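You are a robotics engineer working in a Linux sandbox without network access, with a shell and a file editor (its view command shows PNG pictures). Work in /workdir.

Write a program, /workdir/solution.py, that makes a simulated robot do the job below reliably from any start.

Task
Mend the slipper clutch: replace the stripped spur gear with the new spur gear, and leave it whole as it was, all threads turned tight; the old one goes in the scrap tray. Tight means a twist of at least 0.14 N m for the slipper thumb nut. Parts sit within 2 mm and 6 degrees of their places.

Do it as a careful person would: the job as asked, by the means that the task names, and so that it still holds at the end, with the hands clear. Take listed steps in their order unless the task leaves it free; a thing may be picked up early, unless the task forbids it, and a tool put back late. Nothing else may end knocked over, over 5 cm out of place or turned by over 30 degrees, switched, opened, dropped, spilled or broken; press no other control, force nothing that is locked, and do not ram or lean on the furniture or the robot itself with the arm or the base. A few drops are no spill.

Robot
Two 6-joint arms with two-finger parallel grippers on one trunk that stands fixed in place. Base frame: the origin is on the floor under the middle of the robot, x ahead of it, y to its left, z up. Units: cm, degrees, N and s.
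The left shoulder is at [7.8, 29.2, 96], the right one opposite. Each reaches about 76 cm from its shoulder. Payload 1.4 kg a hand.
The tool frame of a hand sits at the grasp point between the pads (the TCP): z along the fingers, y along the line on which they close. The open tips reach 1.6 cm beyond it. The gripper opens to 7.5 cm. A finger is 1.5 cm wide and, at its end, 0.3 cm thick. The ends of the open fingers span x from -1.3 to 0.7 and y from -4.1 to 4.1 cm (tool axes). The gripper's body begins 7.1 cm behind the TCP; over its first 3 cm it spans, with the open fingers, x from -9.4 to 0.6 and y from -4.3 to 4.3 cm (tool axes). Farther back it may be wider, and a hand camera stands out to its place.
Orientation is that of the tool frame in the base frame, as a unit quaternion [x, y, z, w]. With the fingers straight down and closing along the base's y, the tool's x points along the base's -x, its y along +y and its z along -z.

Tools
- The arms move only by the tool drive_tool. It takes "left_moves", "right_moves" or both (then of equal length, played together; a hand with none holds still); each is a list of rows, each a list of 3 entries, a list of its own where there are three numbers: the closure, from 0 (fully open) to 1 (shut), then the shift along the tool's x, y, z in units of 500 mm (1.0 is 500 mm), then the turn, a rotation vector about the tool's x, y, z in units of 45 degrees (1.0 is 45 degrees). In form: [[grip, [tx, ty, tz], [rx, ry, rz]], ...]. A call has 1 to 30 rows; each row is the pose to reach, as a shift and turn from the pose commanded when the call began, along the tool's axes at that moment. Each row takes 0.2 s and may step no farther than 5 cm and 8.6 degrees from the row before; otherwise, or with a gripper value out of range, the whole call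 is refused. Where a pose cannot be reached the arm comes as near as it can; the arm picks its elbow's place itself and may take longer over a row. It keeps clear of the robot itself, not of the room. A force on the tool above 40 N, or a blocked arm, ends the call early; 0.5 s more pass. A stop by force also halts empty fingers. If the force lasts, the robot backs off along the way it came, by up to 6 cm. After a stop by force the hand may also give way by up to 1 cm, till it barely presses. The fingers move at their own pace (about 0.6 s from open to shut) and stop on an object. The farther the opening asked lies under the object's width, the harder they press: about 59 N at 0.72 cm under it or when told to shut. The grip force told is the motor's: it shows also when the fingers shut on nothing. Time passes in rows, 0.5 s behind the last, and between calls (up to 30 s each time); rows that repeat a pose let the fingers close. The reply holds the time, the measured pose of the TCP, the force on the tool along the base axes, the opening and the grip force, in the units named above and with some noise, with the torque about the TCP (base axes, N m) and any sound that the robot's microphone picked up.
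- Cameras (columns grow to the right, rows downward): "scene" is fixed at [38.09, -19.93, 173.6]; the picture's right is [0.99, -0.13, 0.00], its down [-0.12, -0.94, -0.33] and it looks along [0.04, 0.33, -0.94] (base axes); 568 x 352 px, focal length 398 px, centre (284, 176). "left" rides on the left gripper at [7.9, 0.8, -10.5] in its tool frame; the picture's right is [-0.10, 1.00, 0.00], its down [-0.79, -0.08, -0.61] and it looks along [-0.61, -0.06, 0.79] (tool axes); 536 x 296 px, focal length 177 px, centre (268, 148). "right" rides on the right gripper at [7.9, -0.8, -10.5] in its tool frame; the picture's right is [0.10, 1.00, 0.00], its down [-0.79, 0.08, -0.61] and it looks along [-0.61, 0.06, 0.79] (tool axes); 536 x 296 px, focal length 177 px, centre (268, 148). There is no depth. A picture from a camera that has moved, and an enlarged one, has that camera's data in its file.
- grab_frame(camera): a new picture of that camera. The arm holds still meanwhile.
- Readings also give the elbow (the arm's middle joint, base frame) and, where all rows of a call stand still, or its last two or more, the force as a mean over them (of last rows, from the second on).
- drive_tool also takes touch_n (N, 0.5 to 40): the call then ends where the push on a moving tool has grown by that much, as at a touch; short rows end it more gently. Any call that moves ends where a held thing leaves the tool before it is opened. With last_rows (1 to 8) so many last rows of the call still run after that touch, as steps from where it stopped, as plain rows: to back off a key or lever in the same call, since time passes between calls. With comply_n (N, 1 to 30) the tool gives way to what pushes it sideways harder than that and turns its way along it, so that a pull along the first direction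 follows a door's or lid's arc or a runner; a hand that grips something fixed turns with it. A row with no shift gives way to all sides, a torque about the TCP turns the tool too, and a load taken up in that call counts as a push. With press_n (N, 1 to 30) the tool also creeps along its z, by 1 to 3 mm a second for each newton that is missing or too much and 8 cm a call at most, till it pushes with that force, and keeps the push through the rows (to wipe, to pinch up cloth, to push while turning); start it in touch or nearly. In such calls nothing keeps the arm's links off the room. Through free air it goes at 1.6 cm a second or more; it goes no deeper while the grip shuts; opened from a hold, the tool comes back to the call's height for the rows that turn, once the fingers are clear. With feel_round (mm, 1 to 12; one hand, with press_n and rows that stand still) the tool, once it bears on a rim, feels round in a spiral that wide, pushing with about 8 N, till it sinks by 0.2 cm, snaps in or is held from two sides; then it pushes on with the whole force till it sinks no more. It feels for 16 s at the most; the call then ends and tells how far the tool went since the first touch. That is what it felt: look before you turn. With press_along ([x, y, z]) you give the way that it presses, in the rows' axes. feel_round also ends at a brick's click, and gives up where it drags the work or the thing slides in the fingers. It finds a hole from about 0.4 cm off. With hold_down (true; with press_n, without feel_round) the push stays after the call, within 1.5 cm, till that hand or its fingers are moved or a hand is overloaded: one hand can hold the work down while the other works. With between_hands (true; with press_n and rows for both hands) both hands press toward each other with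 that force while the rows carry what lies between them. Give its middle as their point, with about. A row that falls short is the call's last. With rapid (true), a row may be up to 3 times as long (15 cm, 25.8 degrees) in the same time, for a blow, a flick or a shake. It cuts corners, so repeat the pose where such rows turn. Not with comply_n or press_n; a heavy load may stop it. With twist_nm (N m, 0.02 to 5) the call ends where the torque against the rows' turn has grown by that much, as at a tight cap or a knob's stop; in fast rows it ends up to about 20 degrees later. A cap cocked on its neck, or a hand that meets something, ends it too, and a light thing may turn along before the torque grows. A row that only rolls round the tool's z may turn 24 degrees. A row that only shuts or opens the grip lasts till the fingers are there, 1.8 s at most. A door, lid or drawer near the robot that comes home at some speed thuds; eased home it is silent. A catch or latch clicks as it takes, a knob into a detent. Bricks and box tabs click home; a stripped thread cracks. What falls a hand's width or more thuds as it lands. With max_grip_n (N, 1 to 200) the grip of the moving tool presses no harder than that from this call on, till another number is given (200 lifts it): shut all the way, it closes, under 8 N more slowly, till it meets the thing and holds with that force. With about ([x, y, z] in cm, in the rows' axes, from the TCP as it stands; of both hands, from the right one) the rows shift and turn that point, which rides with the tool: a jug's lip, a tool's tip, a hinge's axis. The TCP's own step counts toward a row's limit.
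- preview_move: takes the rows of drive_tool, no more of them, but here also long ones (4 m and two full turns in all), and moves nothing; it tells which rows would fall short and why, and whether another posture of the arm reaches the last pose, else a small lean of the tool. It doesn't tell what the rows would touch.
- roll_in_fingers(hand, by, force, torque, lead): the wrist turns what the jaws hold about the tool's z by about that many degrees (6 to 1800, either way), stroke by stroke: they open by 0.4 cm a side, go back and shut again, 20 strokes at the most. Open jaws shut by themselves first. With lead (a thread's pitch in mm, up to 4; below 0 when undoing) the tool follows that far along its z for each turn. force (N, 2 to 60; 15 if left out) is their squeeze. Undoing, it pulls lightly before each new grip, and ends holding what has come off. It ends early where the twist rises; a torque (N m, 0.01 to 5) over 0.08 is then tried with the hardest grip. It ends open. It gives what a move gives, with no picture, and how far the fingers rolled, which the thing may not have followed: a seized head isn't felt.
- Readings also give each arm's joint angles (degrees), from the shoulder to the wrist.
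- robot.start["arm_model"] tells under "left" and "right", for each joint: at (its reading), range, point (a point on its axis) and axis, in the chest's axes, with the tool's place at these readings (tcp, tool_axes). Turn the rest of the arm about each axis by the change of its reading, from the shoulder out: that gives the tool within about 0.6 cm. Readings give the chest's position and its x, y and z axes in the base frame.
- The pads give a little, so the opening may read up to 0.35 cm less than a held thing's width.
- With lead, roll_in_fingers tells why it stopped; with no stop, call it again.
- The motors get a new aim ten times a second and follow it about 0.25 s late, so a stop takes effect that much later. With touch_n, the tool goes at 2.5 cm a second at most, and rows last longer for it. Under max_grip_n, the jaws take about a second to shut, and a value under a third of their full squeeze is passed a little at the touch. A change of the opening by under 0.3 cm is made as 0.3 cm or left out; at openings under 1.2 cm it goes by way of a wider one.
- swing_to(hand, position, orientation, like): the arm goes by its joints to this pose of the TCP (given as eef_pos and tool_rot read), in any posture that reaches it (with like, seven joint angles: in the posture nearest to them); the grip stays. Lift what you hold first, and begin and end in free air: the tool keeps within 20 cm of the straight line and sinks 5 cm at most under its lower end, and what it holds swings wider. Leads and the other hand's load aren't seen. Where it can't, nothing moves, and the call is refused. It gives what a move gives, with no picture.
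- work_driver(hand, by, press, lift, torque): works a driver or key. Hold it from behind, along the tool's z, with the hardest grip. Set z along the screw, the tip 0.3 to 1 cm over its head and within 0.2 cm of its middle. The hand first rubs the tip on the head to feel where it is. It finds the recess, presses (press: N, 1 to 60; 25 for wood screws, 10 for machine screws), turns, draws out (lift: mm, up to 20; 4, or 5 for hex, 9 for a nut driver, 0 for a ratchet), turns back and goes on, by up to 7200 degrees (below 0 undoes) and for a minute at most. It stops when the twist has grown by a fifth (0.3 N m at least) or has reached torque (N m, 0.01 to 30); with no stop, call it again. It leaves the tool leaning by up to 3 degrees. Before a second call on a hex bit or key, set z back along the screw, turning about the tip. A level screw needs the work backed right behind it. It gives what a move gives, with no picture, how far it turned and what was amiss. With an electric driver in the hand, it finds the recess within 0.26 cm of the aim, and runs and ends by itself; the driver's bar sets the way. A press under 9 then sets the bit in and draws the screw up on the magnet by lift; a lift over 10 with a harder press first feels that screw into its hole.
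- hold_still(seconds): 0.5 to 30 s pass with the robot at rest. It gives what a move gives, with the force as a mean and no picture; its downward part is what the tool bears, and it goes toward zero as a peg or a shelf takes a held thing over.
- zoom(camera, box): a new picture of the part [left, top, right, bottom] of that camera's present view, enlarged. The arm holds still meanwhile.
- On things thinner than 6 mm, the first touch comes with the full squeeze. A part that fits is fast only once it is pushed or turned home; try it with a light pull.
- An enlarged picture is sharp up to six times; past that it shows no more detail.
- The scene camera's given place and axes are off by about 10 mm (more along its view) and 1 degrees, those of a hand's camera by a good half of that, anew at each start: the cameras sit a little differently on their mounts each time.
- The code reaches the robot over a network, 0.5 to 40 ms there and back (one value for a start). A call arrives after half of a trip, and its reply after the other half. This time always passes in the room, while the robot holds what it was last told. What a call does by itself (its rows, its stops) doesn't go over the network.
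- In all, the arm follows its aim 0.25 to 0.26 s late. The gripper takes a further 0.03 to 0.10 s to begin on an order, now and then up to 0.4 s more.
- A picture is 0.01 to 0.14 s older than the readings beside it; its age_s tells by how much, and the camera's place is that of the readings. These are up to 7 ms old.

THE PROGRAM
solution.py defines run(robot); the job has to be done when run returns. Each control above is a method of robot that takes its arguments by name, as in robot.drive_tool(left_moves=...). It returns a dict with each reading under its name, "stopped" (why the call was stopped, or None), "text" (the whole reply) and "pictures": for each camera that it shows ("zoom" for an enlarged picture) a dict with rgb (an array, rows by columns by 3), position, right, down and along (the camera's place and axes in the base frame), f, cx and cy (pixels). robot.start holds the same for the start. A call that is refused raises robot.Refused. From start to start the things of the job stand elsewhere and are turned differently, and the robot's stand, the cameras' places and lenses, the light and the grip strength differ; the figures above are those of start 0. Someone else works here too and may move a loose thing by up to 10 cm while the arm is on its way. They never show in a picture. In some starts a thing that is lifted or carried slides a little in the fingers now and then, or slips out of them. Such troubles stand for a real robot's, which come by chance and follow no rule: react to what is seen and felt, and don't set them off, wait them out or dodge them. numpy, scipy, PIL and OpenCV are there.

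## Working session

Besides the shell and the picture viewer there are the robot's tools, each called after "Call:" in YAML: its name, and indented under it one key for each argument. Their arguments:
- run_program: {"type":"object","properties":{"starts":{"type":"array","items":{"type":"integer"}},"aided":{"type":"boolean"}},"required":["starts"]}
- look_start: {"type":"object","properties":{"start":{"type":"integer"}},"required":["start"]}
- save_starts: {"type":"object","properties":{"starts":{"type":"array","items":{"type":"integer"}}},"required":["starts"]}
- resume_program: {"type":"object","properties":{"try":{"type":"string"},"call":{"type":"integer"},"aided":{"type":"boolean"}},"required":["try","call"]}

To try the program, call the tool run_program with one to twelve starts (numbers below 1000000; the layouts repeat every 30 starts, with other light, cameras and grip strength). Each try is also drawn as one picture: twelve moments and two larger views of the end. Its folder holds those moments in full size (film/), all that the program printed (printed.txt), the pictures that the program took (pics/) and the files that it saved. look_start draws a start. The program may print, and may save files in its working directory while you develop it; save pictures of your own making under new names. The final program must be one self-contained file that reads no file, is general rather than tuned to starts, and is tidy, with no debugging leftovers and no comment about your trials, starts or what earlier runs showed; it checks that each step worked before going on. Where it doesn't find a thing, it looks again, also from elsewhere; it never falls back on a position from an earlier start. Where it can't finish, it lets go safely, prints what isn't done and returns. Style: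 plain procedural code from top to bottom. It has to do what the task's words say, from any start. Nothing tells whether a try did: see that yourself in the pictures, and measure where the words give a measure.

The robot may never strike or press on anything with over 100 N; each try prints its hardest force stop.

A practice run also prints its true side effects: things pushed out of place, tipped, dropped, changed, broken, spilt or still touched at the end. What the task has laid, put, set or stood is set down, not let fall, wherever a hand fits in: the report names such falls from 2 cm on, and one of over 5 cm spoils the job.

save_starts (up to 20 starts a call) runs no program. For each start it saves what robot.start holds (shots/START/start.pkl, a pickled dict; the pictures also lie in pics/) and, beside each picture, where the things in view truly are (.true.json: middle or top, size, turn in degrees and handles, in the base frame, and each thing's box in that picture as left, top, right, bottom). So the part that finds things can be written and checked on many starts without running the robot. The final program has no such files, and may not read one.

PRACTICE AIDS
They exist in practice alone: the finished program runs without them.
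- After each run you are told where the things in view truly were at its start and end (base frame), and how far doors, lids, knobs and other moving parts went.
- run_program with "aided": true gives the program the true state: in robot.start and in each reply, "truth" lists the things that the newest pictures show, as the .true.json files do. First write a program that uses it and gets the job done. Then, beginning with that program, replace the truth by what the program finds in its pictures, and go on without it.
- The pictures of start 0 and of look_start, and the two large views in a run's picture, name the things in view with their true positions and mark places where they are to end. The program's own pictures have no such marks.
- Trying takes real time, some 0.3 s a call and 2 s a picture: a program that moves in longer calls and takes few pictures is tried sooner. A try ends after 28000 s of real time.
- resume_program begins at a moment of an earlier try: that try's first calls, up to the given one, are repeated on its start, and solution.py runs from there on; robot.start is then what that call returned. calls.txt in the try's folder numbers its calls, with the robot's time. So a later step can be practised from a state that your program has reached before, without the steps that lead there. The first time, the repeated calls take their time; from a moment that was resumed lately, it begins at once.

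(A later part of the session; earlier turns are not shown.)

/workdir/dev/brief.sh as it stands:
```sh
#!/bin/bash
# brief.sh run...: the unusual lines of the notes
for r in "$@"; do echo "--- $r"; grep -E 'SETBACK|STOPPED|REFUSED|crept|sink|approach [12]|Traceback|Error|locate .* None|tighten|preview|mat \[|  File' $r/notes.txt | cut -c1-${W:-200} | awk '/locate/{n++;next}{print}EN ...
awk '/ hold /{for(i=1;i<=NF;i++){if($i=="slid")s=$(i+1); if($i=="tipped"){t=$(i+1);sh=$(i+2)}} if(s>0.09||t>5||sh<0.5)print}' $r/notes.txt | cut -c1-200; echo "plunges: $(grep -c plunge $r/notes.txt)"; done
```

```bash
cd /workdir; grep -n "===== plant" -A60 runs/051_start300/notes.txt | grep -v "reset\|locate" | cut -c1-190 | head -50; echo; grep -n "===== plant" -A150 runs/051_start306/notes.txt | grep -v "reset\|locate" | cut -c1-190 | head -90
```

```text
126:[218] t=352.4 ===== plant
136-[235] t=370.0 PLANT plate [ 7.852 -0.055  0.   ] room 0.35 tilt 15 x [0.157 0.    2.185] 2.62
138-[240] t=377.2 loose plate [-3.895  8.927 -0.001] 0.0 0.69 <plate [-3.96, 8.91, 0.6] y-25 t0>
139-[242] t=380.7 approach 0 [-0.197 -0.215 -0.243]
140-[245] t=384.7 approach 1 [ 0.054 -0.047  0.07 ]
141-[246] t=386.0 closed plate 1.67 <plate [-3.96, 8.91, 0.6] y-24 t0>
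143-[248] t=386.0 grip fit [ 0.018  0.014 -0.   ] 0.7126436781609196
144-[250] t=387.8 hold plate [ 0.11 -0.    2.18] slid 0.006 tipped 0.4 0.7 [-4.089  8.91   2.87 ] <plate [-4.03, 8.84, 3.4] y-24 t0>
145-[250] t=387.8 travel 10 0.18 0.18
147-[253] t=392.6 hold plate [ 0.11 -0.    2.18] slid 0.588 tipped 28.4 0.35 [7.947 0.131 2.46 ] <plate [7.92, 0.14, 3.1] y-64 t0>
148-[256] t=398.9 down plate [7.958 0.087 1.123] [ 7.852 -0.055  0.   ] <plate [7.99, 0.21, 1.9] y-72 t38>
150-[261] t=402.1 loose plate [8.098 0.503 0.   ] 0.0 0.22 <plate [7.99, 0.35, 1.6] y-71 t47>
151-[261] t=402.1 PLANTED <plate [7.99, 0.35, 1.6] y-71 t47>
152-[261] t=402.1 SETBACK the plate is not where it was <plate [7.99, 0.35, 1.6] y-71 t47>
154-[262] t=403.0 ===== put the outer plate back
157-[268] t=408.9 tray [14.884  2.819  1.351] 0.77 1.0 0.6 <tray [15.06, 3.04, 1.2] y-45 t0>
158-[268] t=408.9 tray [14.881  2.792  0.3  ] 0.81 1.0 0.6 <tray [15.06, 3.04, 1.2] y-45 t0>
159-[269] t=408.9 loose plate [8.387 0.516 0.4  ] 0.0 0.32 <plate [7.99, 0.35, 1.6] y-71 t47>
161-[273] t=411.8 tray [16.107  3.008  4.862] 0.62 0.99 0.74 <tray [15.06, 3.04, 1.2] y-45 t0>
162-[273] t=411.8 tray [14.555  2.876  3.719] 0.79 0.92 0.65 <tray [15.06, 3.04, 1.2] y-45 t0>
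163-[274] t=411.8 loose plate [ 7.503 -1.607  0.4  ] 0.0 0.2 <plate [7.99, 0.35, 1.6] y-71 t47>
165-[278] t=414.6 tray [14.834  2.864  2.081] 0.8 0.93 0.68 <tray [15.06, 3.04, 1.2] y-45 t0>
166-[278] t=414.6 tray [14.775  2.869  1.951] 0.8 0.92 0.68 <tray [15.06, 3.04, 1.2] y-45 t0>
168-[282] t=417.6 tray [14.888  2.77   0.176] 0.78 0.99 0.64 <tray [15.06, 3.04, 1.2] y-45 t0>
169-[282] t=417.6 tray [14.836  2.753  0.196] 0.83 0.99 0.64 <tray [15.06, 3.04, 1.2] y-45 t0>
170-[283] t=417.6 loose plate [ 8.626  0.62  -0.   ] 0.0 0.26 <plate [7.99, 0.35, 1.6] y-71 t47>
172-[287] t=420.8 tray [14.679  2.712  0.279] 0.86 0.98 0.64 <tray [15.06, 3.04, 1.2] y-45 t0>
173-[287] t=420.8 tray [14.692  2.668 -0.025] 0.85 0.97 0.64 <tray [15.06, 3.04, 1.2] y-45 t0>
174-[288] t=420.8 loose plate [8.021 0.506 0.4  ] 0.0 0.36 <plate [7.99, 0.35, 1.6] y-71 t47>
176-[292] t=426.2 tray [14.959  2.973  0.528] 0.67 0.95 0.68 <tray [15.06, 3.04, 1.2] y-45 t0>
177-[292] t=426.2 tray [14.83   2.966  0.295] 0.69 0.93 0.67 <tray [15.06, 3.04, 1.2] y-45 t0>
178-[293] t=426.2 loose plate [8.404 0.076 0.4  ] 0.0 0.21 <plate [7.99, 0.35, 1.6] y-71 t47>
180-[297] t=428.9 tray [14.997  3.018  0.111] 0.56 0.98 0.69 <tray [15.06, 3.04, 1.2] y-45 t0>
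181-[297] t=428.9 tray [14.963  3.017 -0.371] 0.56 0.98 0.68 <tray [15.06, 3.04, 1.2] y-45 t0>
182-[298] t=428.9 loose plate [ 8.749  0.484 -0.   ] 0.0 0.25 <plate [7.99, 0.35, 1.6] y-71 t47>
184-[302] t=433.5 tray [14.772  2.943  0.442] 0.68 0.98 0.77 <tray [15.06, 3.04, 1.2] y-45 t0>
185-[302] t=433.5 tray [14.754  2.945  0.238] 0.69 0.98 0.77 <tray [15.06, 3.04, 1.2] y-45 t0>

199:[326] t=465.8 ===== plant
210-[345] t=493.4 PLANT plate [7.002 4.323 0.   ] room 0.32 tilt 15 x [ 0.457 -0.     2.185] 2.62
212-[350] t=499.7 loose plate [-7.029 -8.898  0.   ] 0.0 0.67 <plate [-7.0, -8.84, 0.6] y-48 t0>
213-[352] t=503.1 approach 0 [-0.215  0.077 -0.167]
214-[355] t=507.1 approach 1 [ 0.133 -0.133  0.019]
215-[356] t=508.2 closed plate 1.61 <plate [-7.0, -8.84, 0.6] y-48 t0>
217-[358] t=508.2 grip fit [ 0.065  0.015 -0.   ] 0.7732558139534884
218-[360] t=510.1 hold plate [0.225 0.    2.125] slid 0.058 tipped 1.7 0.65 [-7.035 -8.882  3.178] <plate [-7.14, -8.84, 3.7] y-48 t0>
219-[360] t=510.1 travel 10 0.56 0.56
221-[363] t=517.0 hold plate [0.358 0.    1.983] slid 0.061 tipped 1.4 0.76 [7.081 4.201 2.389] <plate [7.14, 4.31, 2.9] y-38 t2>
222-[366] t=522.3 down plate [7.293 4.511 0.089] [7.002 4.323 0.   ] <plate [7.35, 4.53, 0.6] y-38 t0>
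224-[371] t=525.6 loose plate [ 7.398  4.425 -0.   ] 0.0 0.7 <plate [7.35, 4.53, 0.6] y-38 t0>
225-[371] t=525.6 PLANTED <plate [7.35, 4.53, 0.6] y-38 t0>
226-[371] t=525.6 ===== put the outer plate back
229-[377] t=530.7 tray [14.781  2.975  0.242] 0.66 0.95 0.69 <tray [14.99, 3.11, 1.2] y-45 t0>
230-[377] t=530.7 tray [14.686  2.92   0.83 ] 0.86 0.93 0.7 <tray [14.99, 3.11, 1.2] y-45 t0>
232-[381] t=533.7 tray [14.625  2.824  0.67 ] 1.0 0.94 0.75 <tray [14.99, 3.11, 1.2] y-45 t0>
233-[381] t=533.7 tray [14.533  2.839  0.198] 1.0 0.93 0.74 <tray [14.99, 3.11, 1.2] y-45 t0>
235-[385] t=536.4 tray [14.684  2.927  0.742] 0.81 0.96 0.7 <tray [14.99, 3.11, 1.2] y-45 t0>
236-[385] t=536.4 tray [14.632  2.932  0.754] 0.82 0.95 0.7 <tray [14.99, 3.11, 1.2] y-45 t0>
237-[386] t=536.4 loose plate [ 7.36   4.374 -0.   ] 0.0 0.7 <plate [7.35, 4.53, 0.6] y-38 t0>
239-[388] t=538.1 PICK plate left room 0.16 tilt 15 [ 0.157 -0.     2.185] 2.62
241-[393] t=550.4 approach 0 [-0.054 -0.167 -0.123]
242-[394] t=551.5 closed plate 1.61 <plate [7.28, 4.6, 0.6] y-37 t0>
244-[396] t=551.5 grip fit [0.022 0.021 0.   ] 0.6534090909090909
245-[397] t=554.1 STOPPED stopped in row 6 (left hand): the held thing left the tool; the commanded pose is now the measured one
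246-[397] t=554.1 SETBACK the plate slipped out of the fingers <plate [6.86, 4.45, 0.6] y-37 t0>
250-[404] t=562.0 on shaft new gear [0.01  1.02  6.501] 0.9 <new gear [0.07, 1.06, 6.9] y-65 t0>
251-[404] t=562.0 on shaft plate [1.183 0.305 7.3  ] 0.13 <plate [6.86, 4.45, 0.6] y-37 t0>
252-[404] t=562.0 on shaft plate [1.183 0.305 7.3  ] 0.13 <plate [6.86, 4.45, 0.6] y-37 t0>
253-[404] t=562.0 on shaft plate [-0.374  1.602  9.17 ] 0.18 <plate [6.86, 4.45, 0.6] y-37 t0>
256-[410] t=566.0 tray [14.774  2.952  0.062] 0.68 0.94 0.7 <tray [14.99, 3.11, 1.2] y-45 t0>
257-[410] t=566.0 tray [14.66   2.92   1.796] 0.75 0.92 0.7 <tray [14.99, 3.11, 1.2] y-45 t0>
259-[414] t=569.0 tray [14.645  2.8    1.105] 0.95 0.94 0.76 <tray [14.99, 3.11, 1.2] y-45 t0>
260-[414] t=569.0 tray [14.515  2.807  0.553] 0.97 0.92 0.75 <tray [14.99, 3.11, 1.2] y-45 t0>
262-[418] t=573.1 tray [14.721  2.953  0.126] 0.79 0.95 0.7 <tray [14.99, 3.11, 1.2] y-45 t0>
263-[418] t=573.1 tray [14.661  2.955  0.444] 0.77 0.94 0.7 <tray [14.99, 3.11, 1.2] y-45 t0>
264-[419] t=573.1 loose plate [6.931 4.359 0.   ] 0.0 0.75 <plate [6.86, 4.45, 0.6] y-37 t0>
266-[421] t=574.7 PICK plate left room 0.49 tilt 5 [0.256 0.    2.1  ] 2.62
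268-[426] t=590.7 loose plate [ 6.914  4.461 -0.   ] 0.0 0.77 <plate [6.86, 4.45, 0.6] y-37 t0>
269-[427] t=594.7 sink 0.15 0.2512327803322454
270-[429] t=600.0 approach 0 [-0.174 -0.155 -0.363]
271-[429] t=600.0 SETBACK the left arm cannot reach where it has to go <plate [6.86, 4.45, 0.6] y-37 t0>
274-[433] t=606.0 PICK plate left room 0.16 tilt 25 [ 0.297 -0.     2.238] 2.62
276-[438] t=622.0 sink 0.15 0.37959203930802454
277-[439] t=623.4 sink 0.35 0.2786462262027265
278-[441] t=625.5 approach 0 [-0.291 -0.106 -0.103]
279-[443] t=628.8 sink 0.15 0.26872620625461474
280-[445] t=630.9 approach 1 [-0.237 -0.007 -0.171]
281-[447] t=634.1 sink 0.15 0.26913191538864334
282-[449] t=636.1 approach 2 [-0.181 -0.214 -0.268]
283-[450] t=637.5 closed plate 0.0 <plate [7.14, 4.31, 0.6] y-36 t0>
284-[450] t=637.5 SETBACK the fingers missed the plate <plate [7.14, 4.31, 0.6] y-36 t0>
288-[459] t=646.1 tray [14.784  2.964  0.15 ] 0.67 0.96 0.72 <tray [14.99, 3.11, 1.2] y-45 t0>
289-[459] t=646.1 tray [14.699  3.008 -0.244] 0.73 0.95 0.71 <tray [14.99, 3.11, 1.2] y-45 t0>
290-[460] t=646.1 loose plate [ 7.152  4.304 -0.   ] 0.0 0.69 <plate [7.14, 4.31, 0.6] y-36 t0>
292-[462] t=647.8 PICK plate left room 0.18 tilt 15 [0.157 0.    2.185] 2.62
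294-[466] t=659.6 sink 0.15 0.38605517061658245
295-[467] t=660.9 sink 0.35 0.33325235756025107
296-[469] t=663.2 approach 0 [-0.517  0.104  0.197]
297-[472] t=667.4 approach 1 [-0.455 -0.126  0.117]
298-[474] t=670.6 sink 0.15 0.6388408015463329
299-[475] t=672.2 sink 0.35 0.5935329723591383
300-[477] t=674.4 approach 2 [-0.312 -0.194 -0.562]
301-[478] t=675.6 closed plate 0.0 <plate [7.14, 4.45, 0.6] y-36 t0>
302-[478] t=675.6 SETBACK the fingers missed the plate <plate [7.14, 4.45, 0.6] y-36 t0>
306-[487] t=683.6 tray [14.953  3.037  0.508] 0.72 0.95 0.71 <tray [14.99, 3.11, 1.2] y-45 t0>
307-[487] t=683.6 tray [14.857  2.998  1.375] 0.78 0.93 0.71 <tray [14.99, 3.11, 1.2] y-45 t0>
309-[491] t=686.5 tray [14.771  2.677  0.263] 1.0 0.94 0.78 <tray [14.99, 3.11, 1.2] y-45 t0>
310-[491] t=686.5 tray [14.723  2.699  0.293] 0.99 0.93 0.78 <tray [14.99, 3.11, 1.2] y-45 t0>
312-[495] t=689.3 tray [14.686  3.002  0.199] 0.78 0.95 0.7 <tray [14.99, 3.11, 1.2] y-45 t0>
313-[495] t=689.3 tray [14.646  2.981  0.34 ] 0.78 0.94 0.7 <tray [14.99, 3.11, 1.2] y-45 t0>
314-[496] t=689.3 loose plate [ 7.172  4.424 -0.   ] 0.0 0.68 <plate [7.14, 4.45, 0.6] y-36 t0>
316-[498] t=691.0 PICK plate left room 0.22 tilt 15 [0.157 0.    2.185] 2.62
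318-[502] t=702.8 sink 0.15 0.20352442258951875
319-[504] t=704.5 approach 0 [-0.081 -0.155 -0.096]
320-[505] t=705.6 closed plate 1.61 <plate [7.14, 4.45, 0.6] y-36 t0>
322-[507] t=705.6 grip fit [0.023 0.032 0.   ] 0.576271186440678
323-[509] t=707.5 hold plate [0.34  0.    2.214] slid 0.051 tipped 0.5 0.72 [7.079 4.403 2.807] <plate [7.0, 4.45, 3.3] y-36 t1>
324-[510] t=707.5 travel 7 0.66 0.66
326-[514] t=710.5 hold plate [0.41  0.    2.116] slid 0.068 tipped 0.3 0.7 [-0.616  0.788 13.038] <plate [-0.57, 0.85, 13.6] y-36 t2>
327-[514] t=710.5 on shaft new gear [-0.116  0.999  6.5  ] 0.75 <new gear [-0.07, 1.06, 6.9] y-65 t0>
329-[517] t=713.7 line [-0.021  0.123] False
330-[518] t=715.1 line [0.036 0.009] False
332-[519] t=715.1 line [ 0.055 -0.049] True
334-[522] t=716.9 hold plate [0.414 0.    2.1  ] slid 0.066 tipped 0.3 0.73 [-0.147  0.949  9.903] <plate [-0.07, 1.06, 10.4] y-36 t2>
335-[522] t=716.9 plunge [-0.029 -0.05  -0.808] [-0.2 -0.3  0.4] <plate [-0.07, 1.06, 10.4] y-36 t2>
336-[524] t=720.2 seated plate [-0.063  0.905  7.426] <plate [-0.07, 1.06, 7.9] y-37 t1> <trans [-2.47, 1.06, 5.3] y-45 t0>
338-[528] t=723.3 on shaft new gear [-0.125  1.036  6.501] 0.89 <new gear [-0.07, 1.06, 6.9] y-65 t0>
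339-[528] t=723.3 on shaft plate [-0.069  1.038  7.3  ] 0.72 <plate [-0.07, 1.06, 7.9] y-37 t0>
```

```bash
cd /workdir && grep -v "reset\|locate" runs/051_start306/notes.txt | sed -n '/take off the outer plate/,/===== plant/p' | cut -c1-190 | head -130
```

```text
[137] t=258.4 ===== take off the outer plate
[143] t=264.4 on shaft old gear [0.005 0.973 6.5  ] 0.64 <old gear [-0.0, 0.99, 6.9] y-45 t0>
[143] t=264.4 on shaft plate [0.031 0.981 7.3  ] 0.81 <plate [-0.0, 0.99, 7.9] y-45 t0>
[143] t=264.4 height plate 0.04 0.01
[145] t=268.6 approach 0 [-0.015  0.089 -0.155]
[146] t=270.1 closed plate 0.55 <plate [0.07, 1.06, 7.9] y-46 t0>
[146] t=270.1 SETBACK the fingers missed the plate <plate [0.07, 1.06, 7.9] y-46 t0>
[155] t=276.5 on shaft old gear [0.015 0.99  6.5  ] 0.65 <old gear [0.07, 1.06, 6.9] y-45 t0>
[155] t=276.5 on shaft plate [0.036 0.983 7.3  ] 0.79 <plate [0.07, 1.06, 7.9] y-46 t0>
[155] t=276.5 height plate 0.03 0.01
[156] t=280.0 sink 0.15 0.16388451542449012
[158] t=281.6 approach 0 [-0.341 -0.018 -0.056]
[161] t=285.4 approach 1 [-0.03   0.102 -0.127]
[162] t=286.5 closed plate 1.61 <plate [-0.0, 1.13, 7.9] y-38 t1>
[164] t=286.5 grip fit [0.026 0.026 0.   ] 0.6666666666666666
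[166] t=289.2 hold plate [0.169 0.    2.24 ] slid 0.047 tipped 2.1 0.72 [-0.138  1.156 11.832] <plate [-0.07, 1.06, 12.4] y-38 t1>
[170] t=294.2 hold plate [0.169 0.    2.24 ] slid 0.041 tipped 2.0 0.7 [-7.149 -8.888  2.382] <plate [-7.21, -8.77, 3.0] y-48 t0>
[171] t=296.7 down plate [-6.959 -8.995  0.033] [-7. -9.  0.] <plate [-7.0, -8.84, 0.6] y-48 t0>
[176] t=299.9 loose plate [-7.027 -8.897  0.   ] 0.0 0.62 <plate [-7.0, -8.84, 0.6] y-48 t0>
[176] t=299.9 ===== put the stripped gear in the scrap tray
[182] t=306.3 on shaft shaft [-0.146  0.976 -0.   ] 0.72 
[182] t=306.3 on shaft old gear [-0.083  0.988  6.5  ] 0.54 <old gear [0.07, 1.06, 6.9] y-44 t0>
[182] t=306.3 height old gear 0.07 0.01
[184] t=311.3 approach 0 [-0.024 -0.062 -0.081]
[185] t=312.4 closed old gear 5.13 <old gear [0.07, 1.06, 6.9] y-45 t1>
[187] t=312.4 grip fit [ 0.22  -0.009  0.   ] 0.5085714285714286
[189] t=315.6 hold old gear [-0.031 -0.     1.7  ] slid 0.048 tipped 1.0 0.68 [-0.125  0.938 11.767] <old gear [-0.21, 1.06, 12.1] y-45 t1>
[193] t=321.8 tray [15.349  3.061 -0.063] 0.68 1.0 0.9 <tray [14.99, 3.11, 1.2] y-45 t0>
[193] t=321.8 tray [14.809  2.786 -0.185] 0.54 0.78 0.8 <tray [14.99, 3.11, 1.2] y-45 t0>
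[197] t=323.2 tray [15.219  3.035 -0.137] 0.62 1.0 0.89 <tray [14.99, 3.11, 1.2] y-45 t0>
[197] t=323.2 tray [15.22   3.038 -0.099] 0.65 1.0 0.89 <tray [14.99, 3.11, 1.2] y-45 t0>
[200] t=324.4 crept [-0.129  0.156 -0.301]
[200] t=324.4 hold old gear [-0.031 -0.     1.7  ] slid 0.046 tipped 1.1 0.59 [15.181  2.994  2.74 ] <old gear [15.13, 2.97, 2.9] y-70 t1>
[201] t=326.8 down old gear [15.246  2.867  0.69 ] [15.349  3.061  0.597] <old gear [15.2, 3.04, 1.0] y-70 t1>
[206] t=330.0 loose old gear [15.189  2.945  0.4  ] 0.0 0.68 <old gear [15.2, 3.04, 0.8] y-69 t0>
[206] t=330.0 ===== put on the new gear
[208] t=331.5 PICK new gear left room 1.52 tilt 15 [0.076 0.    1.885] 6.7
[212] t=337.4 loose new gear [  5.206 -12.2     0.   ] 0.0 1.0 <new gear [5.23, -12.16, 0.4] y-72 t0>
[213] t=341.2 sink 0.15 0.32770496012861705
[215] t=343.3 approach 0 [-0.28   0.035 -0.185]
[217] t=346.6 sink 0.15 0.18137926531858617
[219] t=348.7 approach 1 [0.004 0.002 0.055]
[220] t=349.8 STOPPED stopped in row 1 (left hand): the held thing left the tool; the commanded pose is now the measured one
[220] t=349.8 closed new gear 2.81 <new gear [5.23, -14.0, -0.1] y-86 t26>
[220] t=349.8 SETBACK the fingers missed the new gear <new gear [5.23, -14.0, -0.1] y-86 t26>
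[229] t=357.9 tray [14.783  2.888 -0.354] 0.77 0.95 0.7 <tray [14.99, 3.11, 1.2] y-45 t0>
[229] t=357.9 tray [14.733  2.903 -0.608] 0.71 0.95 0.7 <tray [14.99, 3.11, 1.2] y-45 t0>
[230] t=357.9 loose new gear [  5.214 -13.874  -0.424] 26.1 0.78 <new gear [5.23, -14.0, -0.1] y-86 t26>
[232] t=360.5 PICK new gear left room 2.2 tilt 20 [0.076 0.    1.885] 6.7
[233] t=361.5 travel 0 0.53 0.53
[236] t=364.5 loose new gear [  5.245 -13.881  -0.433] 26.4 0.87 <new gear [5.23, -14.0, -0.1] y-86 t26>
[238] t=369.4 approach 0 [-0.282  0.083 -0.351]
[241] t=373.6 approach 1 [ 0.06  -0.013 -0.112]
[242] t=376.1 closed new gear 0.0 <new gear [6.72, -12.23, 0.5] y-75 t6>
[242] t=376.1 SETBACK the fingers missed the new gear <new gear [6.72, -12.23, 0.5] y-75 t6>
[251] t=385.3 tray [14.891  2.811 -0.367] 0.89 0.94 0.64 <tray [14.99, 3.11, 1.2] y-45 t0>
[251] t=385.3 tray [14.882  2.763 -1.249] 0.86 0.93 0.63 <tray [14.99, 3.11, 1.2] y-45 t0>
[252] t=385.3 loose new gear [  6.894 -12.255  -0.   ] 0.0 1.0 <new gear [6.79, -12.16, 0.4] y-75 t0>
[254] t=387.5 PICK new gear left room 1.39 tilt 15 [0.076 0.    1.885] 6.7
[258] t=391.1 loose new gear [  6.708 -12.2     0.   ] 0.0 1.0 <new gear [6.79, -12.16, 0.4] y-75 t0>
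[259] t=395.0 sink 0.15 0.17820851926437187
[261] t=396.8 approach 0 [-0.447 -0.185 -0.156]
[264] t=401.0 approach 1 [ 0.004  0.057 -0.119]
[265] t=403.1 closed new gear 0.0 <new gear [8.2, -12.45, 0.4] y-105 t0>
[265] t=403.1 SETBACK the fingers missed the new gear <new gear [8.2, -12.45, 0.4] y-105 t0>
[274] t=411.9 tray [14.868  2.942 -0.959] 0.7 0.95 0.73 <tray [14.99, 3.11, 1.2] y-45 t0>
[274] t=411.9 tray [14.781  3.008 -0.206] 0.7 0.93 0.72 <tray [14.99, 3.11, 1.2] y-45 t0>
[275] t=411.9 loose new gear [  8.305 -12.442   0.   ] 0.0 0.94 <new gear [8.2, -12.45, 0.4] y-105 t0>
[277] t=414.7 PICK new gear left room 1.9 tilt 15 [0.076 0.    1.885] 6.7
[281] t=418.5 loose new gear [  8.201 -12.477   0.   ] 0.0 0.94 <new gear [8.2, -12.45, 0.4] y-105 t0>
[283] t=423.3 approach 0 [-0.025  0.054 -0.175]
[284] t=425.5 closed new gear 0.0 <new gear [8.41, -12.37, 0.4] y-105 t0>
[284] t=425.5 SETBACK the fingers missed the new gear <new gear [8.41, -12.37, 0.4] y-105 t0>
[293] t=433.9 tray [14.865  2.941 -0.853] 0.61 0.97 0.7 <tray [14.99, 3.11, 1.2] y-45 t0>
[293] t=433.9 tray [14.72   2.948 -0.34 ] 0.72 0.95 0.7 <tray [14.99, 3.11, 1.2] y-45 t0>
[294] t=433.9 loose new gear [  8.282 -12.465   0.   ] 0.0 0.98 <new gear [8.34, -12.45, 0.4] y-105 t0>
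[296] t=436.5 PICK new gear left room 1.39 tilt 15 [0.076 0.    1.885] 6.7
[300] t=440.5 loose new gear [  8.307 -12.485   0.001] 0.0 0.96 <new gear [8.34, -12.45, 0.4] y-105 t0>
[302] t=445.2 approach 0 [ 0.014 -0.15  -0.175]
[303] t=446.5 closed new gear 5.13 <new gear [8.27, -12.37, 0.4] y-102 t0>
[305] t=446.5 grip fit [-0.056  0.062  0.   ] 0.8773584905660378
[307] t=448.5 hold new gear [0.138 0.    1.916] slid 0.04 tipped 0.3 0.82 [  8.093 -12.383   2.627] <new gear [8.13, -12.37, 2.9] y-102 t1>
[312] t=452.1 hold new gear [0.138 0.    1.916] slid 0.037 tipped 0.4 0.91 [-0.427  0.566 13.135] <new gear [-0.42, 0.71, 13.6] y-65 t1>
[312] t=452.1 on shaft shaft [0.014 1.003 0.   ] 0.75 <shaft [0.07, 1.06, 6.1] y-45 t0>
[315] t=455.2 line [-0.08  -0.112] False
[316] t=456.6 line [-0.001 -0.036] False
[317] t=456.6 line [0.029 0.057] True
[320] t=458.4 hold new gear [0.138 0.    1.916] slid 0.037 tipped 0.7 0.92 [-0.015  0.959 10.2  ] <new gear [-0.07, 1.06, 10.6] y-65 t1>
[320] t=458.4 plunge [-0.029 -0.044 -0.51 ] [-6.4  3.6 -0.4] <new gear [-0.07, 1.06, 10.6] y-65 t1>
[322] t=462.4 seated new gear [0.128 0.89  6.621] <new gear [0.07, 1.06, 6.9] y-65 t1> <trans [-2.4, 0.99, 5.3] y-45 t0>
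[326] t=465.8 on shaft shaft [ 0.004  1.004 -0.   ] 0.73 <shaft [0.07, 1.06, 6.1] y-45 t0>
[326] t=465.8 on shaft new gear [0.033 1.025 6.501] 0.93 <new gear [0.07, 1.06, 6.9] y-65 t0>
[326] t=465.8 height new gear 0.05 0.02
[326] t=465.8 ===== plant
```

```bash
cd /workdir && grep -H "slipped" runs/0[3-5]*/notes.txt | cut -c1-170 | head -20; echo; grep -H " hold " runs/0[3-5]*/notes.txt | awk '{for(i=1;i<=NF;i++){if($i=="slid")s=$(i+1); if($i=="tipped"){t=$(i+1);sh=$(i+2)}} if(t>6||s>0.25)print}' | sed 's/notes.txt//; s/runs\///' | awk '{printf "%s ", $1; for(i=1;i<=NF;i++){if($i=="hold")printf "%s ",$(i+1); if($i=="slid")printf "slid %s tipped %s share %s ",$(i+1),$(i+3),$(i+4)}; print $NF}' | head -70
```

```text
runs/034_start60/notes.txt:[169] t=307.6 SETBACK the old gear slipped out of the fingers <old gear [6.51, 6.51, 0.4] y12 t0>
runs/034_start61/notes.txt:[165] t=295.6 SETBACK the old gear slipped out of the fingers <old gear [12.8, 1.48, 0.8] y-78 t0>
runs/034_start61/notes.txt:[264] t=396.4 SETBACK the plate slipped out of the fingers <plate [-0.99, 8.63, 0.6] y-33 t0>
runs/034_start62/notes.txt:[206] t=339.7 SETBACK the new gear slipped out of the fingers <new gear [2.69, -7.07, 0.4] y146 t0>
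runs/034_start62/notes.txt:[284] t=410.3 SETBACK the plate slipped out of the fingers <plate [-0.0, 0.99, 7.9] y-46 t0>
runs/034_start63/notes.txt:[148] t=273.2 SETBACK the plate slipped out of the fingers <plate [12.37, -8.98, 0.6] y-66 t0>
runs/034_start63/notes.txt:[234] t=355.8 SETBACK the plate slipped out of the fingers <plate [9.62, -5.66, 0.6] y-61 t0>
runs/034_start64/notes.txt:[99] t=218.3 SETBACK the nut slipped out of the fingers <nut [-4.31, -6.86, 0.5] y-23 t0>
runs/034_start64/notes.txt:[222] t=351.3 SETBACK the new gear slipped out of the fingers <new gear [0.0, 0.99, 6.9] y125 t0>
runs/034_start64/notes.txt:[331] t=450.9 SETBACK the nut slipped out of the fingers <nut [0.0, 0.99, 10.9] y-2 t0>
runs/034_start65/notes.txt:[149] t=275.1 SETBACK the plate slipped out of the fingers <plate [-0.99, 8.77, 0.6] y-35 t0>
runs/034_start65/notes.txt:[261] t=384.5 SETBACK the plate slipped out of the fingers <plate [-0.0, 0.99, 7.9] y-43 t0>
runs/034_start66/notes.txt:[177] t=302.8 SETBACK the old gear slipped out of the fingers <old gear [15.41, 2.97, 0.8] y-75 t0>
runs/034_start66/notes.txt:[304] t=434.9 SETBACK the spring slipped out of the fingers <spring [-8.49, 9.05, 0.6] y-33 t0>
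runs/034_start66/notes.txt:[377] t=506.8 SETBACK the nut slipped out of the fingers <nut [-5.44, -6.29, 0.5] y-3 t0>
runs/034_start66/notes.txt:[418] t=538.9 SETBACK the nut slipped out of the fingers <nut [0.07, 1.06, 10.9] y47 t0>
runs/034_start67/notes.txt:[121] t=245.2 SETBACK the spring slipped out of the fingers <spring [-10.61, 7.07, 0.6] y-30 t0>
runs/034_start67/notes.txt:[212] t=347.8 SETBACK the new gear slipped out of the fingers <new gear [2.12, -7.78, 0.6] y120 t5>
runs/034_start67/notes.txt:[349] t=483.9 SETBACK the spring slipped out of the fingers <spring [0.07, 0.92, 9.1] y-42 t0>
runs/051_start306/notes.txt:[397] t=554.1 SETBACK the plate slipped out of the fingers <plate [6.86, 4.45, 0.6] y-37 t0>

032_start3/:[115] nut slid 0.3 tipped 0.2 share 0.96 t1>
034_start62/:[365] nut slid 0.281 tipped 2.3 share 0.89 t0>
035_start74/:[184] new slid 0.33 tipped 2.2 share 0.88 t36>
048_start307/:[100] nut slid 0.317 tipped 1.0 share 0.99 t2>
048_start308/:[98] nut slid 0.491 tipped 0.8 share 1.0 t1>
049_start300/:[261] plate slid 0.036 tipped 6.9 share 0.68 t8>
049_start303/:[329] spring slid 0.721 tipped 30.5 share 0.23 t0>
049_start304/:[242] plate slid 0.521 tipped 2.8 share 0.2 t0>
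049_start304/:[390] plate slid 0.527 tipped 1.5 share 0.26 t1>
049_start305/:[263] plate slid 0.629 tipped 1.9 share 0.27 t0>
049_start305/:[545] nut slid 0.315 tipped 8.5 share 0.08 t0>
049_start305/:[582] nut slid 0.444 tipped 23.2 share 0.12 t1>
049_start307/:[256] plate slid 1.056 tipped 0.9 share 0.08 t1>
049_start307/:[393] plate slid 0.761 tipped 26.6 share 0.3 t0>
049_start307/:[529] nut slid 0.765 tipped 4.3 share 0.13 t0>
049_start307/:[662] nut slid 0.659 tipped 25.5 share 0.22 t1>
049_start310/:[401] spring slid 0.615 tipped 15.8 share 0.26 2.749]
050_start304/:[271] plate slid 0.979 tipped 25.1 share 0.22 t0>
050_start304/:[310] plate slid 0.583 tipped 3.6 share 0.26 t0>
050_start304/:[456] nut slid 0.85 tipped 24.8 share 0.13 t0>
050_start305/:[251] plate slid 0.8 tipped 1.9 share 0.12 t0>
050_start305/:[325] spring slid 0.6 tipped 1.2 share 0.09 2.321]
050_start305/:[368] spring slid 0.603 tipped 1.5 share 0.09 t2>
050_start305/:[414] nut slid 0.81 tipped 2.2 share 0.12 t1>
050_start305/:[452] nut slid 0.667 tipped 1.6 share 0.47 t0>
050_start307/:[425] nut slid 0.618 tipped 3.2 share 0.2 t0>
050_start307/:[468] nut slid 0.73 tipped 14.8 share 0.21 t1>
050_start310/:[95] nut slid 0.411 tipped 0.7 share 1.0 t0>
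051_start300/:[253] plate slid 0.588 tipped 28.4 share 0.35 t0>
051_start302/:[240] plate slid 0.829 tipped 0.6 share 0.13 t0>
051_start302/:[281] plate slid 0.532 tipped 17.8 share 0.14 t0>
051_start302/:[330] spring slid 0.481 tipped 22.1 share 0.19 t0>
051_start303/:[373] spring slid 0.281 tipped 3.2 share 0.23 t0>
051_start306/:[649] nut slid 0.727 tipped 7.6 share 0.21 t2>
051_start306/:[686] nut slid 0.688 tipped 18.8 share 0.48 t0>
051_start306/:[692] nut slid 0.546 tipped 17.9 share 0.65 t19>
051_start308/:[236] plate slid 1.078 tipped 1.0 share 0.13 t1>
051_start308/:[271] plate slid 1.018 tipped 1.2 share 0.16 t2>
051_start311/:[403] nut slid 0.549 tipped 0.7 share 0.21 t1>
051_start311/:[433] nut slid 0.479 tipped 9.7 share 0.27 t1>
```

```bash
cd /workdir && dev/brief.sh runs/048_start306 | head -30; grep -n "eye\|closed" runs/048_start306/notes.txt runs/051_start306/notes.txt | cut -c1-160 | head -30; ls runs/051_start306/pics | sed -n 60,140p | tr '\n' ' '; grep -H "missed" runs/0[3-5]*/notes.txt | cut -c1-150
```

```text
--- runs/048_start306
[8] t=8.8 mat [42.003  6.857 76.6  ] -40.58989012856127 0.5872395833333335
[112] t=230.7 sink 0.15 0.18306287142123168
[140] t=261.4 approach 1 [-0.046  0.024 -0.038]
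[230] t=360.0 SETBACK the plate is not where it was <plate [0.49, 8.41, 0.6] y-34 t0>
[245] t=375.9 sink 0.15 0.2852334036129611
[249] t=380.6 sink 0.15 0.16754650621154843
[251] t=382.5 approach 1 [ 0.122  0.023 -0.018]
[427] t=708.5 tighten 0.06 [0.11 0.17 0.24 0.28 0.27 0.24 0.33] <nut [0.07, 1.06, 10.3] y-39 t0> <trans [-2.4, 1.13, 5.4] y-45 t0>
blind locates: 0
plunges: 5
runs/048_start306/notes.txt:2:[6] t=8.8 eye left [-0.786  0.658  0.345 -0.01  -0.002 -0.007] 0.9857142857142858
runs/048_start306/notes.txt:30:[86] t=207.3 closed nut 1.96 <nut [-0.0, 1.13, 10.9] y79 t1>
runs/048_start306/notes.txt:52:[115] t=233.8 closed spring 1.01 <spring [-0.0, 0.99, 9.2] y-46 t0>
runs/048_start306/notes.txt:69:[141] t=262.8 closed plate 1.63 <plate [0.07, 1.06, 7.9] y-38 t1>
runs/048_start306/notes.txt:85:[164] t=288.2 closed old gear 5.15 <old gear [-0.0, 0.99, 6.9] y-44 t0>
runs/048_start306/notes.txt:102:[190] t=318.0 closed new gear 5.17 <new gear [5.16, -11.95, 0.4] y-71 t2>
runs/048_start306/notes.txt:151:[252] t=383.6 closed plate 1.61 <plate [0.49, 8.41, 0.6] y-34 t0>
runs/048_start306/notes.txt:177:[285] t=414.0 closed spring 1.03 <spring [-5.59, -7.42, 0.7] y-65 t2>
runs/048_start306/notes.txt:218:[330] t=456.7 closed nut 1.96 <nut [-3.89, 9.12, 0.6] y17 t0>
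runs/051_start306/notes.txt:2:[6] t=9.0 eye left [-0.49   0.787  0.36  -0.026 -0.014  0.04 ] 0.5214285714285715
runs/051_start306/notes.txt:3:[11] t=13.8 eye left [-0.61   1.083 -0.04  -0.004 -0.004  0.035] 0.6571428571428571
runs/051_start306/notes.txt:33:[95] t=218.6 closed nut 1.93 <nut [0.07, 1.06, 11.0] y81 t1>
runs/051_start306/notes.txt:54:[123] t=244.5 closed spring 1.01 <spring [-0.0, 0.99, 9.2] y-45 t0>
runs/051_start306/notes.txt:70:[146] t=270.1 closed plate 0.55 <plate [0.07, 1.06, 7.9] y-46 t0>
runs/051_start306/notes.txt:81:[162] t=286.5 closed plate 1.61 <plate [-0.0, 1.13, 7.9] y-38 t1>
runs/051_start306/notes.txt:97:[185] t=312.4 closed old gear 5.13 <old gear [0.07, 1.06, 6.9] y-45 t1>
runs/051_start306/notes.txt:123:[220] t=349.8 closed new gear 2.81 <new gear [5.23, -14.0, -0.1] y-86 t26>
runs/051_start306/notes.txt:138:[242] t=376.1 closed new gear 0.0 <new gear [6.72, -12.23, 0.5] y-75 t6>
runs/051_start306/notes.txt:153:[265] t=403.1 closed new gear 0.0 <new gear [8.2, -12.45, 0.4] y-105 t0>
runs/051_start306/notes.txt:166:[284] t=425.5 closed new gear 0.0 <new gear [8.41, -12.37, 0.4] y-105 t0>
runs/051_start306/notes.txt:179:[303] t=446.5 closed new gear 5.13 <new gear [8.27, -12.37, 0.4] y-102 t0>
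runs/051_start306/notes.txt:215:[356] t=508.2 closed plate 1.61 <plate [-7.0, -8.84, 0.6] y-48 t0>
runs/051_start306/notes.txt:242:[394] t=551.5 closed plate 1.61 <plate [7.28, 4.6, 0.6] y-37 t0>
runs/051_start306/notes.txt:283:[450] t=637.5 closed plate 0.0 <plate [7.14, 4.31, 0.6] y-36 t0>
runs/051_start306/notes.txt:301:[478] t=675.6 closed plate 0.0 <plate [7.14, 4.45, 0.6] y-36 t0>
runs/051_start306/notes.txt:320:[505] t=705.6 closed plate 1.61 <plate [7.14, 4.45, 0.6] y-36 t0>
runs/051_start306/notes.txt:353:[548] t=764.7 closed spring 1.01 <spring [-9.97, 8.98, 0.7] y-19 t1>
runs/051_start306/notes.txt:380:[585] t=815.3 closed spring 1.03 <spring [-7.85, 4.88, 0.7] y71 t1>
runs/051_start306/notes.txt:422:[641] t=882.7 closed nut 1.98 <nut [-3.89, 9.12, 0.6] y21 t0>
runs/051_start306/notes.txt:456:[682] t=943.4 closed nut 1.91 <nut [1.48, 4.03, 0.6] y105 t0>
157_zoom.png 160_zoom.json 160_zoom.png 161_zoom.json 161_zoom.png 167_zoom.json 167_zoom.png 168_zoom.json 168_zoom.png 173_zoom.json 173_zoom.png 174_zoom.json 174_zoom.png 186_zoom.json 186_zoom.png 187_zoom.json 187_zoom.png 196_zoom.json 196_zoom.png 197_zoom.json 197_zoom.png 199_zoom.json 199_zoom.png 202_zoom.json 202_zoom.png 203_zoom.json 203_zoom.png 208_zoom.json 208_zoom.png 209_zoom.json 209_zoom.png 215_zoom.json 215_zoom.png 216_zoom.json 216_zoom.png 220_zoom.json 220_zoom.png 221_zoom.json 221_zoom.png 223_zoom.json 223_zoom.png 227_zoom.json 227_zoom.png 228_left.json 228_left.png 231_zoom.json 231_zoom.png 232_left.json 232_left.png 234_zoom.json 234_zoom.png 235_zoom.json 235_zoom.png 240_zoom.json 240_zoom.png 241_zoom.json 241_zoom.png 246_zoom.json 246_zoom.png 247_zoom.json 247_zoom.png 264_zoom.json 264_zoom.png 265_left.json 265_left.png 266_zoom.json 266_zoom.png 272_zoom.json 272_zoom.png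 273_zoom.json 273_zoom.png 288_zoom.json 288_zoom.png 289_left.json 289_left.png 290_zoom.json 290_zoom.png 295_zoom.json 295_zoom.png 296_zoom.json 296_zoom.png runs/033_start38/notes.txt:[193] t=333.9 SETBACK the fingers missed the new gear <new gear [5.87, -11.24, 0.9] y-120 t16>
runs/038_start107/notes.txt:[271] t=426.8 SETBACK the fingers missed the new gear <new gear [12.66, -13.93, 0.0] y39 t28>
runs/040_start211/notes.txt:[192] t=323.6 SETBACK the fingers missed the new gear <new gear [12.94, -6.86, 0.4] y128 t0>
runs/049_start300/notes.txt:[460] t=605.5 SETBACK the fingers missed the plate <plate [-0.14, 1.41, 8.5] y18 t5>
runs/049_start305/notes.txt:[396] t=535.5 SETBACK the fingers missed the plate <plate [2.97, 9.33, 0.6] y-8 t0>
runs/050_start310/notes.txt:[267] t=416.4 SETBACK the fingers missed the plate <plate [4.31, 8.98, 0.6] y-33 t0>
runs/051_start306/notes.txt:[146] t=270.1 SETBACK the fingers missed the plate <plate [0.07, 1.06, 7.9] y-46 t0>
runs/051_start306/notes.txt:[220] t=349.8 SETBACK the fingers missed the new gear <new gear [5.23, -14.0, -0.1] y-86 t26>
runs/051_start306/notes.txt:[242] t=376.1 SETBACK the fingers missed the new gear <new gear [6.72, -12.23, 0.5] y-75 t6>
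runs/051_start306/notes.txt:[265] t=403.1 SETBACK the fingers missed the new gear <new gear [8.2, -12.45, 0.4] y-105 t0>
runs/051_start306/notes.txt:[284] t=425.5 SETBACK the fingers missed the new gear <new gear [8.41, -12.37, 0.4] y-105 t0>
runs/051_start306/notes.txt:[450] t=637.5 SETBACK the fingers missed the plate <plate [7.14, 4.31, 0.6] y-36 t0>
runs/051_start306/notes.txt:[478] t=675.6 SETBACK the fingers missed the plate <plate [7.14, 4.45, 0.6] y-36 t0>
```

```bash
cd /workdir && cat src/d_look.py src/e_parts.py; cat dev/sheet.py
```

```text
# ---------------------------------------------------------------- looking with a hand's camera

UPPER_MIDDLE = np.array([268, 74])


def line_outline(start, end, count):
    return np.linspace(start, end, count), np.tile(unit(np.subtract(end, start)), (count, 1))


def ring_outline(radius, height, count=48):
    angles = np.arange(count) * 2 * np.pi / count
    ring = np.c_[np.cos(angles), np.sin(angles), np.zeros(count)]
    return radius * ring + [0, 0, height], np.c_[-ring[:, 1], ring[:, 0], ring[:, 2]]


def joined(outlines):
    return [np.vstack([outline[k] for outline in outlines]) for k in (0, 1)]


def finger_outline(side, opening):
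    """Edges of one finger's end in the tool frame."""
    y = 0.5165 * opening
    parts = [line_outline([0.62, y + 0.192, 1.4], [0.62, y + 0.451, -0.04], 24),
             line_outline([0.6, y + 0.07, 1.57], [0.6, y + 0.15, 1.57], 6)]
    if opening > 1:
        parts.append(line_outline([0.35, y - 0.09, 1.6], [-0.35, y - 0.09, 1.6], 10))
    return [part * [1, side, 1] for part in joined(parts)]


def colour_cast(arm):
    """How a hand's camera tints the gripper's grey body."""
    body = pixel_of(arm, block_points(np.linspace(-3, 0, 12), np.linspace(-3.5, 3.5, 40), [-7.3]))
    colours = sample(cv2.GaussianBlur(arm["lens"]["rgb"].astype(np.float32), (0, 0), 2), body[None])[0] + 1
    return np.median(colours / colours[:, 1:2], 0)


def hand_view(arm, picture):
    """The view of a hand's camera. If the arm has crept on since its last reading, the picture tells where to."""
    view = dict(make_view(picture), cast=arm["cast"])
    tool = view["claimed"] @ inv(arm["mount"])
    if norm(tool[:3, 3] - reading(arm, "eef_pos")) > 0.17:
        say("crept", tool[:3, 3] - reading(arm, "eef_pos"))  #D
        job["readings"].update({arm["side"] + "_eef_pos": tool[:3, 3],
                                arm["side"] + "_tool_rot": Rotation.from_matrix(tool[:3, :3]).as_quat()})
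    return view


def enlarged(arm, middle, times):
    """An enlarged picture about a pixel of the hand's camera."""
    size = np.array(arm["lens"]["rgb"].shape[1::-1])
    corner = np.round(np.clip(middle - size / times / 2, 0, size - size / times))
    box = np.r_[corner, corner + np.floor(size / times)].astype(int).tolist()
    return hand_view(arm, call("zoom", camera=arm["side"], box=box)["pictures"]["zoom"])


def pixel_of(arm, point):
    """Where the hand's camera now sees a point of the tool frame."""
    return project(arm["lens"], point, arm["eye"])


def calibrate_eye(arm):
    """Find the camera's true seat on the hand from the open and the shut fingertips."""
    views = []
    for opening in (0, FULL_OPENING):
        set_fingers(arm, opening)
        views.append(dict(enlarged(arm, pixel_of(arm, [0, 0, 1.0]), 3.35), opening=opening))
    eye, step = arm["eye"], np.zeros(6)
    doubt = np.r_[[1.0] * 3, [0.012] * 3]
    tips = np.array([[0.6, -4, 1.57], [0.6, 4, 1.57]])
    seen = [project(views[1], tip, eye)
            + best_shift(edge_map(views[1], *outline_pixels(views[1], finger_outline(side, FULL_OPENING), eye), 70))[0]
            for side, tip in zip((-1, 1), tips)]
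    step = least_squares(lambda x: np.r_[np.ravel(project(views[1], tips, nudged(eye, x)) - seen), x / doubt], step).x

    def draw(view, numbers):
        return outline_pixels(view, joined([finger_outline(side, view["opening"]) for side in (-1, 1)]),
                              nudged(eye, numbers))

    step, share = fit_outline(views, draw, step, doubt, (8, 8, 5, 5, 3, 3, 2, 2), np.zeros(6))
    say("eye", arm["side"], step, share)  #D
    if share > 0.6:
        arm.update(eye=nudged(eye, step), calibrated=True)


def height_doubt(arm):
    terms = offset_terms(*forward(arm, read_angles(arm)))
    return float(np.clip(3 * np.sqrt(terms[2] @ arm["spread"] @ terms[2]), 0.5, 3))


def placed(arm, view):
    """Add to a fresh view of a hand's camera where the camera, the hand and its load are."""
    tool = true_pose(arm)
    view.update(pose=tool @ arm["eye"], tool=tool, opening=finger_gap(arm), load=arm["holds"])
    job.setdefault("views", {})[len(LOG) - 1] = {k: view[k] for k in ("pose", "tool", "opening", "load")}  #D
    return view


def locate(arm):
    """Take a picture of the mat and learn from its grid where the hand truly is. Returns the view."""
    view = enlarged(arm, UPPER_MIDDLE, 2)
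    pose = grid_pose(view, true_pose(arm) @ arm["eye"], height_doubt(arm))
    say("locate", arm["side"], None if pose is None else gap(pose @ inv(arm["eye"]), true_pose(arm)) * [1, 1, 1, 57, 57, 57])  #D
    if pose is not None:
        learn_offsets(arm, pose @ inv(arm["eye"]))
        job.setdefault("looks", []).append((arm["side"], read_angles(arm), pose @ inv(arm["eye"]), len(job.get("moves", []))))  #D
    return placed(arm, view)


def close_view(arm, point, times):
    """An enlarged picture of a point of the mat frame."""
    return placed(arm, enlarged(arm, pixel_of(arm, carry(inv(true_pose(arm)), point)), times))


def wide_view(arm):
    return placed(arm, hand_view(arm, call("grab_frame", camera=arm["side"])["pictures"][arm["side"]]))

# ---------------------------------------------------------------- the parts and their outlines
# A part's frame has its origin in the middle of its foot. Solids are (radius, bottom, top).

SOLIDS = {"nut": [(1.02, 0, 1.1)], "spring": [(0.55, 0, 1.3)], "plate": [(1.69, 0, 0.33), (0.89, 0.33, 1.14)],
          "old gear": [(2.59, 0, 0.81)], "new gear": [(2.59, 0, 0.81)],
          "shaft": [(1.7, 6.4, 6.5), (0.295, 6.5, 10.64), (0.225, 10.64, 10.71)]}
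BORES = {"nut": 0.32, "plate": 0.35, "old gear": 0.315, "new gear": 0.315}
SPINS = {"spring": np.arange(0, 360, 30), "old gear": np.arange(0, 6.6, 1.67), "new gear": np.arange(0, 6.6, 1.67)}
TEETH, TOOTH_TIP = 54, 2.8
WIDTHS = {"nut": 2.0, "spring": 1.04, "plate": 1.72, "old gear": 5.2, "new gear": 5.2}
SEATS = {"old gear": 6.5, "new gear": 6.5, "plate": 7.3, "spring": 8.45, "nut": 9.75}
LOOSE_NUT_SEAT, LAST_THREAD, THREAD_FOOT = 10.37, 10.341, 9.17


def solid_outline(radius, bottom, top, eye, toothed=False):
    if toothed:
        tips, roots = ring_outline(TOOTH_TIP, top, TEETH), ring_outline(radius, top, TEETH)
        flanks = [[part @ yaw_matrix(side * 80 / TEETH) for part in
                   (ring_outline((radius + TOOTH_TIP) / 2, top, TEETH)[0],
                    unit(ring_outline(1, 0, TEETH)[0]) @ yaw_matrix(-20 * side))] for side in (-1, 1)]
        return joined([tips, [part @ yaw_matrix(180 / TEETH) for part in roots]] + flanks)
    count = int(24 + 30 * radius)
    edges = [ring_outline(radius, top, count), ring_outline(radius, bottom, count)]
    for side in (-1, 1):
        edge = yaw_matrix(bearing(eye) + side * np.degrees(np.arccos(min(1, radius / norm(eye[:2])))))[:, 0] * radius
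        edges.append(line_outline(edge + [0, 0, bottom], edge + [0, 0, top], int(10 * (top - bottom)) + 1))
    return joined(edges)


def coil_outline(eye):
    radius, wire = 0.455, 0.087
    turns = np.linspace(0, 4, 120)
    line = np.c_[radius * np.cos(2 * np.pi * turns), radius * np.sin(2 * np.pi * turns),
                 np.interp(turns, [0, 1, 3, 4], [0.08, 0.255, 1.045, 1.22])]
    tangents = unit(np.gradient(line, axis=0))
    across = wire * unit(np.cross(tangents, eye - line))
    points, twice = np.vstack([line + across, line - across]), np.vstack([tangents, tangents])
    rays, offsets = unit(eye - points)[:, None], line[None] - points[:, None]
    ahead = np.sum(offsets * rays, 2)
    free = ~np.any((ahead > 2 * wire) & (np.sum(offsets ** 2, 2) - ahead ** 2 < (0.9 * wire) ** 2), 1)
    return points[free], twice[free]


def part_outline(name, eye):
    if name == "spring":
        return coil_outline(eye)
    edges = [solid_outline(*solid, eye, "gear" in name) for solid in SOLIDS[name]]
    if name in BORES:
        edges.append(ring_outline(BORES[name], SOLIDS[name][-1][2], 36))
    return joined(edges)


def hidden(view, points, things):
    """Which points lie behind the fingers or behind the solids of these (name, pose) things."""
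    steps = np.r_[0.05:1:0.05, 1:8:0.12]
    ways = points[:, None] + steps[:, None] * unit(view["pose"][:3, 3] - points)[:, None]
    x, y, z = np.moveaxis(carry(inv(view["tool"]), ways), -1, 0)
    y = np.abs(y) - 0.5165 * view["opening"]
    inside = (z < 1.65) & (x < 0.67) & (x > 0.9 * z - 2.1) & (y > -0.12) & (y < 0.55 - 0.19 * z)
    for name, pose in things:
        local = carry(inv(pose), ways)
        for radius, bottom, top in SOLIDS[name]:
            inside |= ((np.hypot(local[..., 0], local[..., 1]) < radius - 0.02)
                       & (local[..., 2] > bottom + 0.005) & (local[..., 2] < top - 0.005))
    return inside.any(1)


def seen_outline(view, name, pose, others=()):
    """The edges of a part at this pose that the view can see, in the part's frame."""
    points, tangents = part_outline(name, carry(inv(pose), view["pose"][:3, 3]))
    things = list(others) + ([] if name == "spring" else [(name, pose)])
    free = ~hidden(view, carry(pose, points), things) & in_picture(view, project(view, carry(pose, points)), -20)
    return points[free], tangents[free]


def drawn(view, outline, pose):
    return outline_pixels(view, (carry(pose, outline[0]), outline[1] @ pose[:3, :3].T))


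def refine_part(view, name, pose, doubt, others=(), prior=None, reaches=(5, 3, 2, 2)):
    """Fit a part's pose to the edges near it. Returns it, and the share of its outline that was found."""
    outline = seen_outline(view, name, pose, others)
    if len(outline[0]) < 25:
        return pose, 0.0
    centre = np.zeros(6) if prior is None else gap(prior, pose) * [1, 1, 1, 1, 1, 0]
    step, share = fit_outline([view], lambda _, numbers: drawn(view, outline, nudged(pose, numbers)),
                              np.zeros(6), doubt, reaches, centre)
    return nudged(pose, step), share


def search_part(view, name, poses, reach, others=(), level=True):
    """Shift each of these poses across the view to where it fits best; the best come first."""
    found = []
    for pose in poses:
        outline = seen_outline(view, name, pose, others)
        if len(outline[0]) < 25:
            continue
        shift, score = best_shift(edge_map(view, *drawn(view, outline, pose), reach))
        top = carry(pose, [0, 0, SOLIDS[name][-1][2]])
        if level:
            moved = on_level(view, project(view, top) + shift, top[2]) - top
        else:
            moved = view["pose"][:3, :2] @ shift * carry(inv(view["pose"]), top)[2] / view["f"]
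        found.append((score, frame(moved) @ pose))
    return [pose for _, pose in sorted(found, key=lambda each: -each[0])]


def spun(name, pose):
    return [pose @ frame(rotation=yaw_matrix(spin)) for spin in SPINS.get(name, [0])]


def fit_resting(view, name, place, reach=40, others=()):
    """The pose of an upright part that stands at about this place."""
    doubt = [1, 1, 0.003, 0.0005, 0.0005, 0.3 if name in SPINS else 1e-4]
    fits = [refine_part(view, name, pose, doubt, others)
            for pose in search_part(view, name, spun(name, frame(place)), reach, others)[:2]]
    return max(fits, key=lambda fit: fit[1], default=(frame(place), 0.0))
import sys,glob
from PIL import Image,ImageDraw
d=sys.argv[1]; ids=sys.argv[3:]
fs=[]
for i in ids:
    fs+=sorted(glob.glob(f'{d}/pics/{int(i):03d}_*.png'))
W,H=536,296;c=3
S=Image.new('RGB',(W*c,H*((len(fs)+c-1)//c)))
for k,f in enumerate(fs):
    im=Image.open(f).convert('RGB').resize((W,H)); ImageDraw.Draw(im).text((4,4),f.split('/')[-1],fill=(255,255,0)); S.paste(im,(W*(k%c),H*(k//c)))
S.save(sys.argv[2])
```

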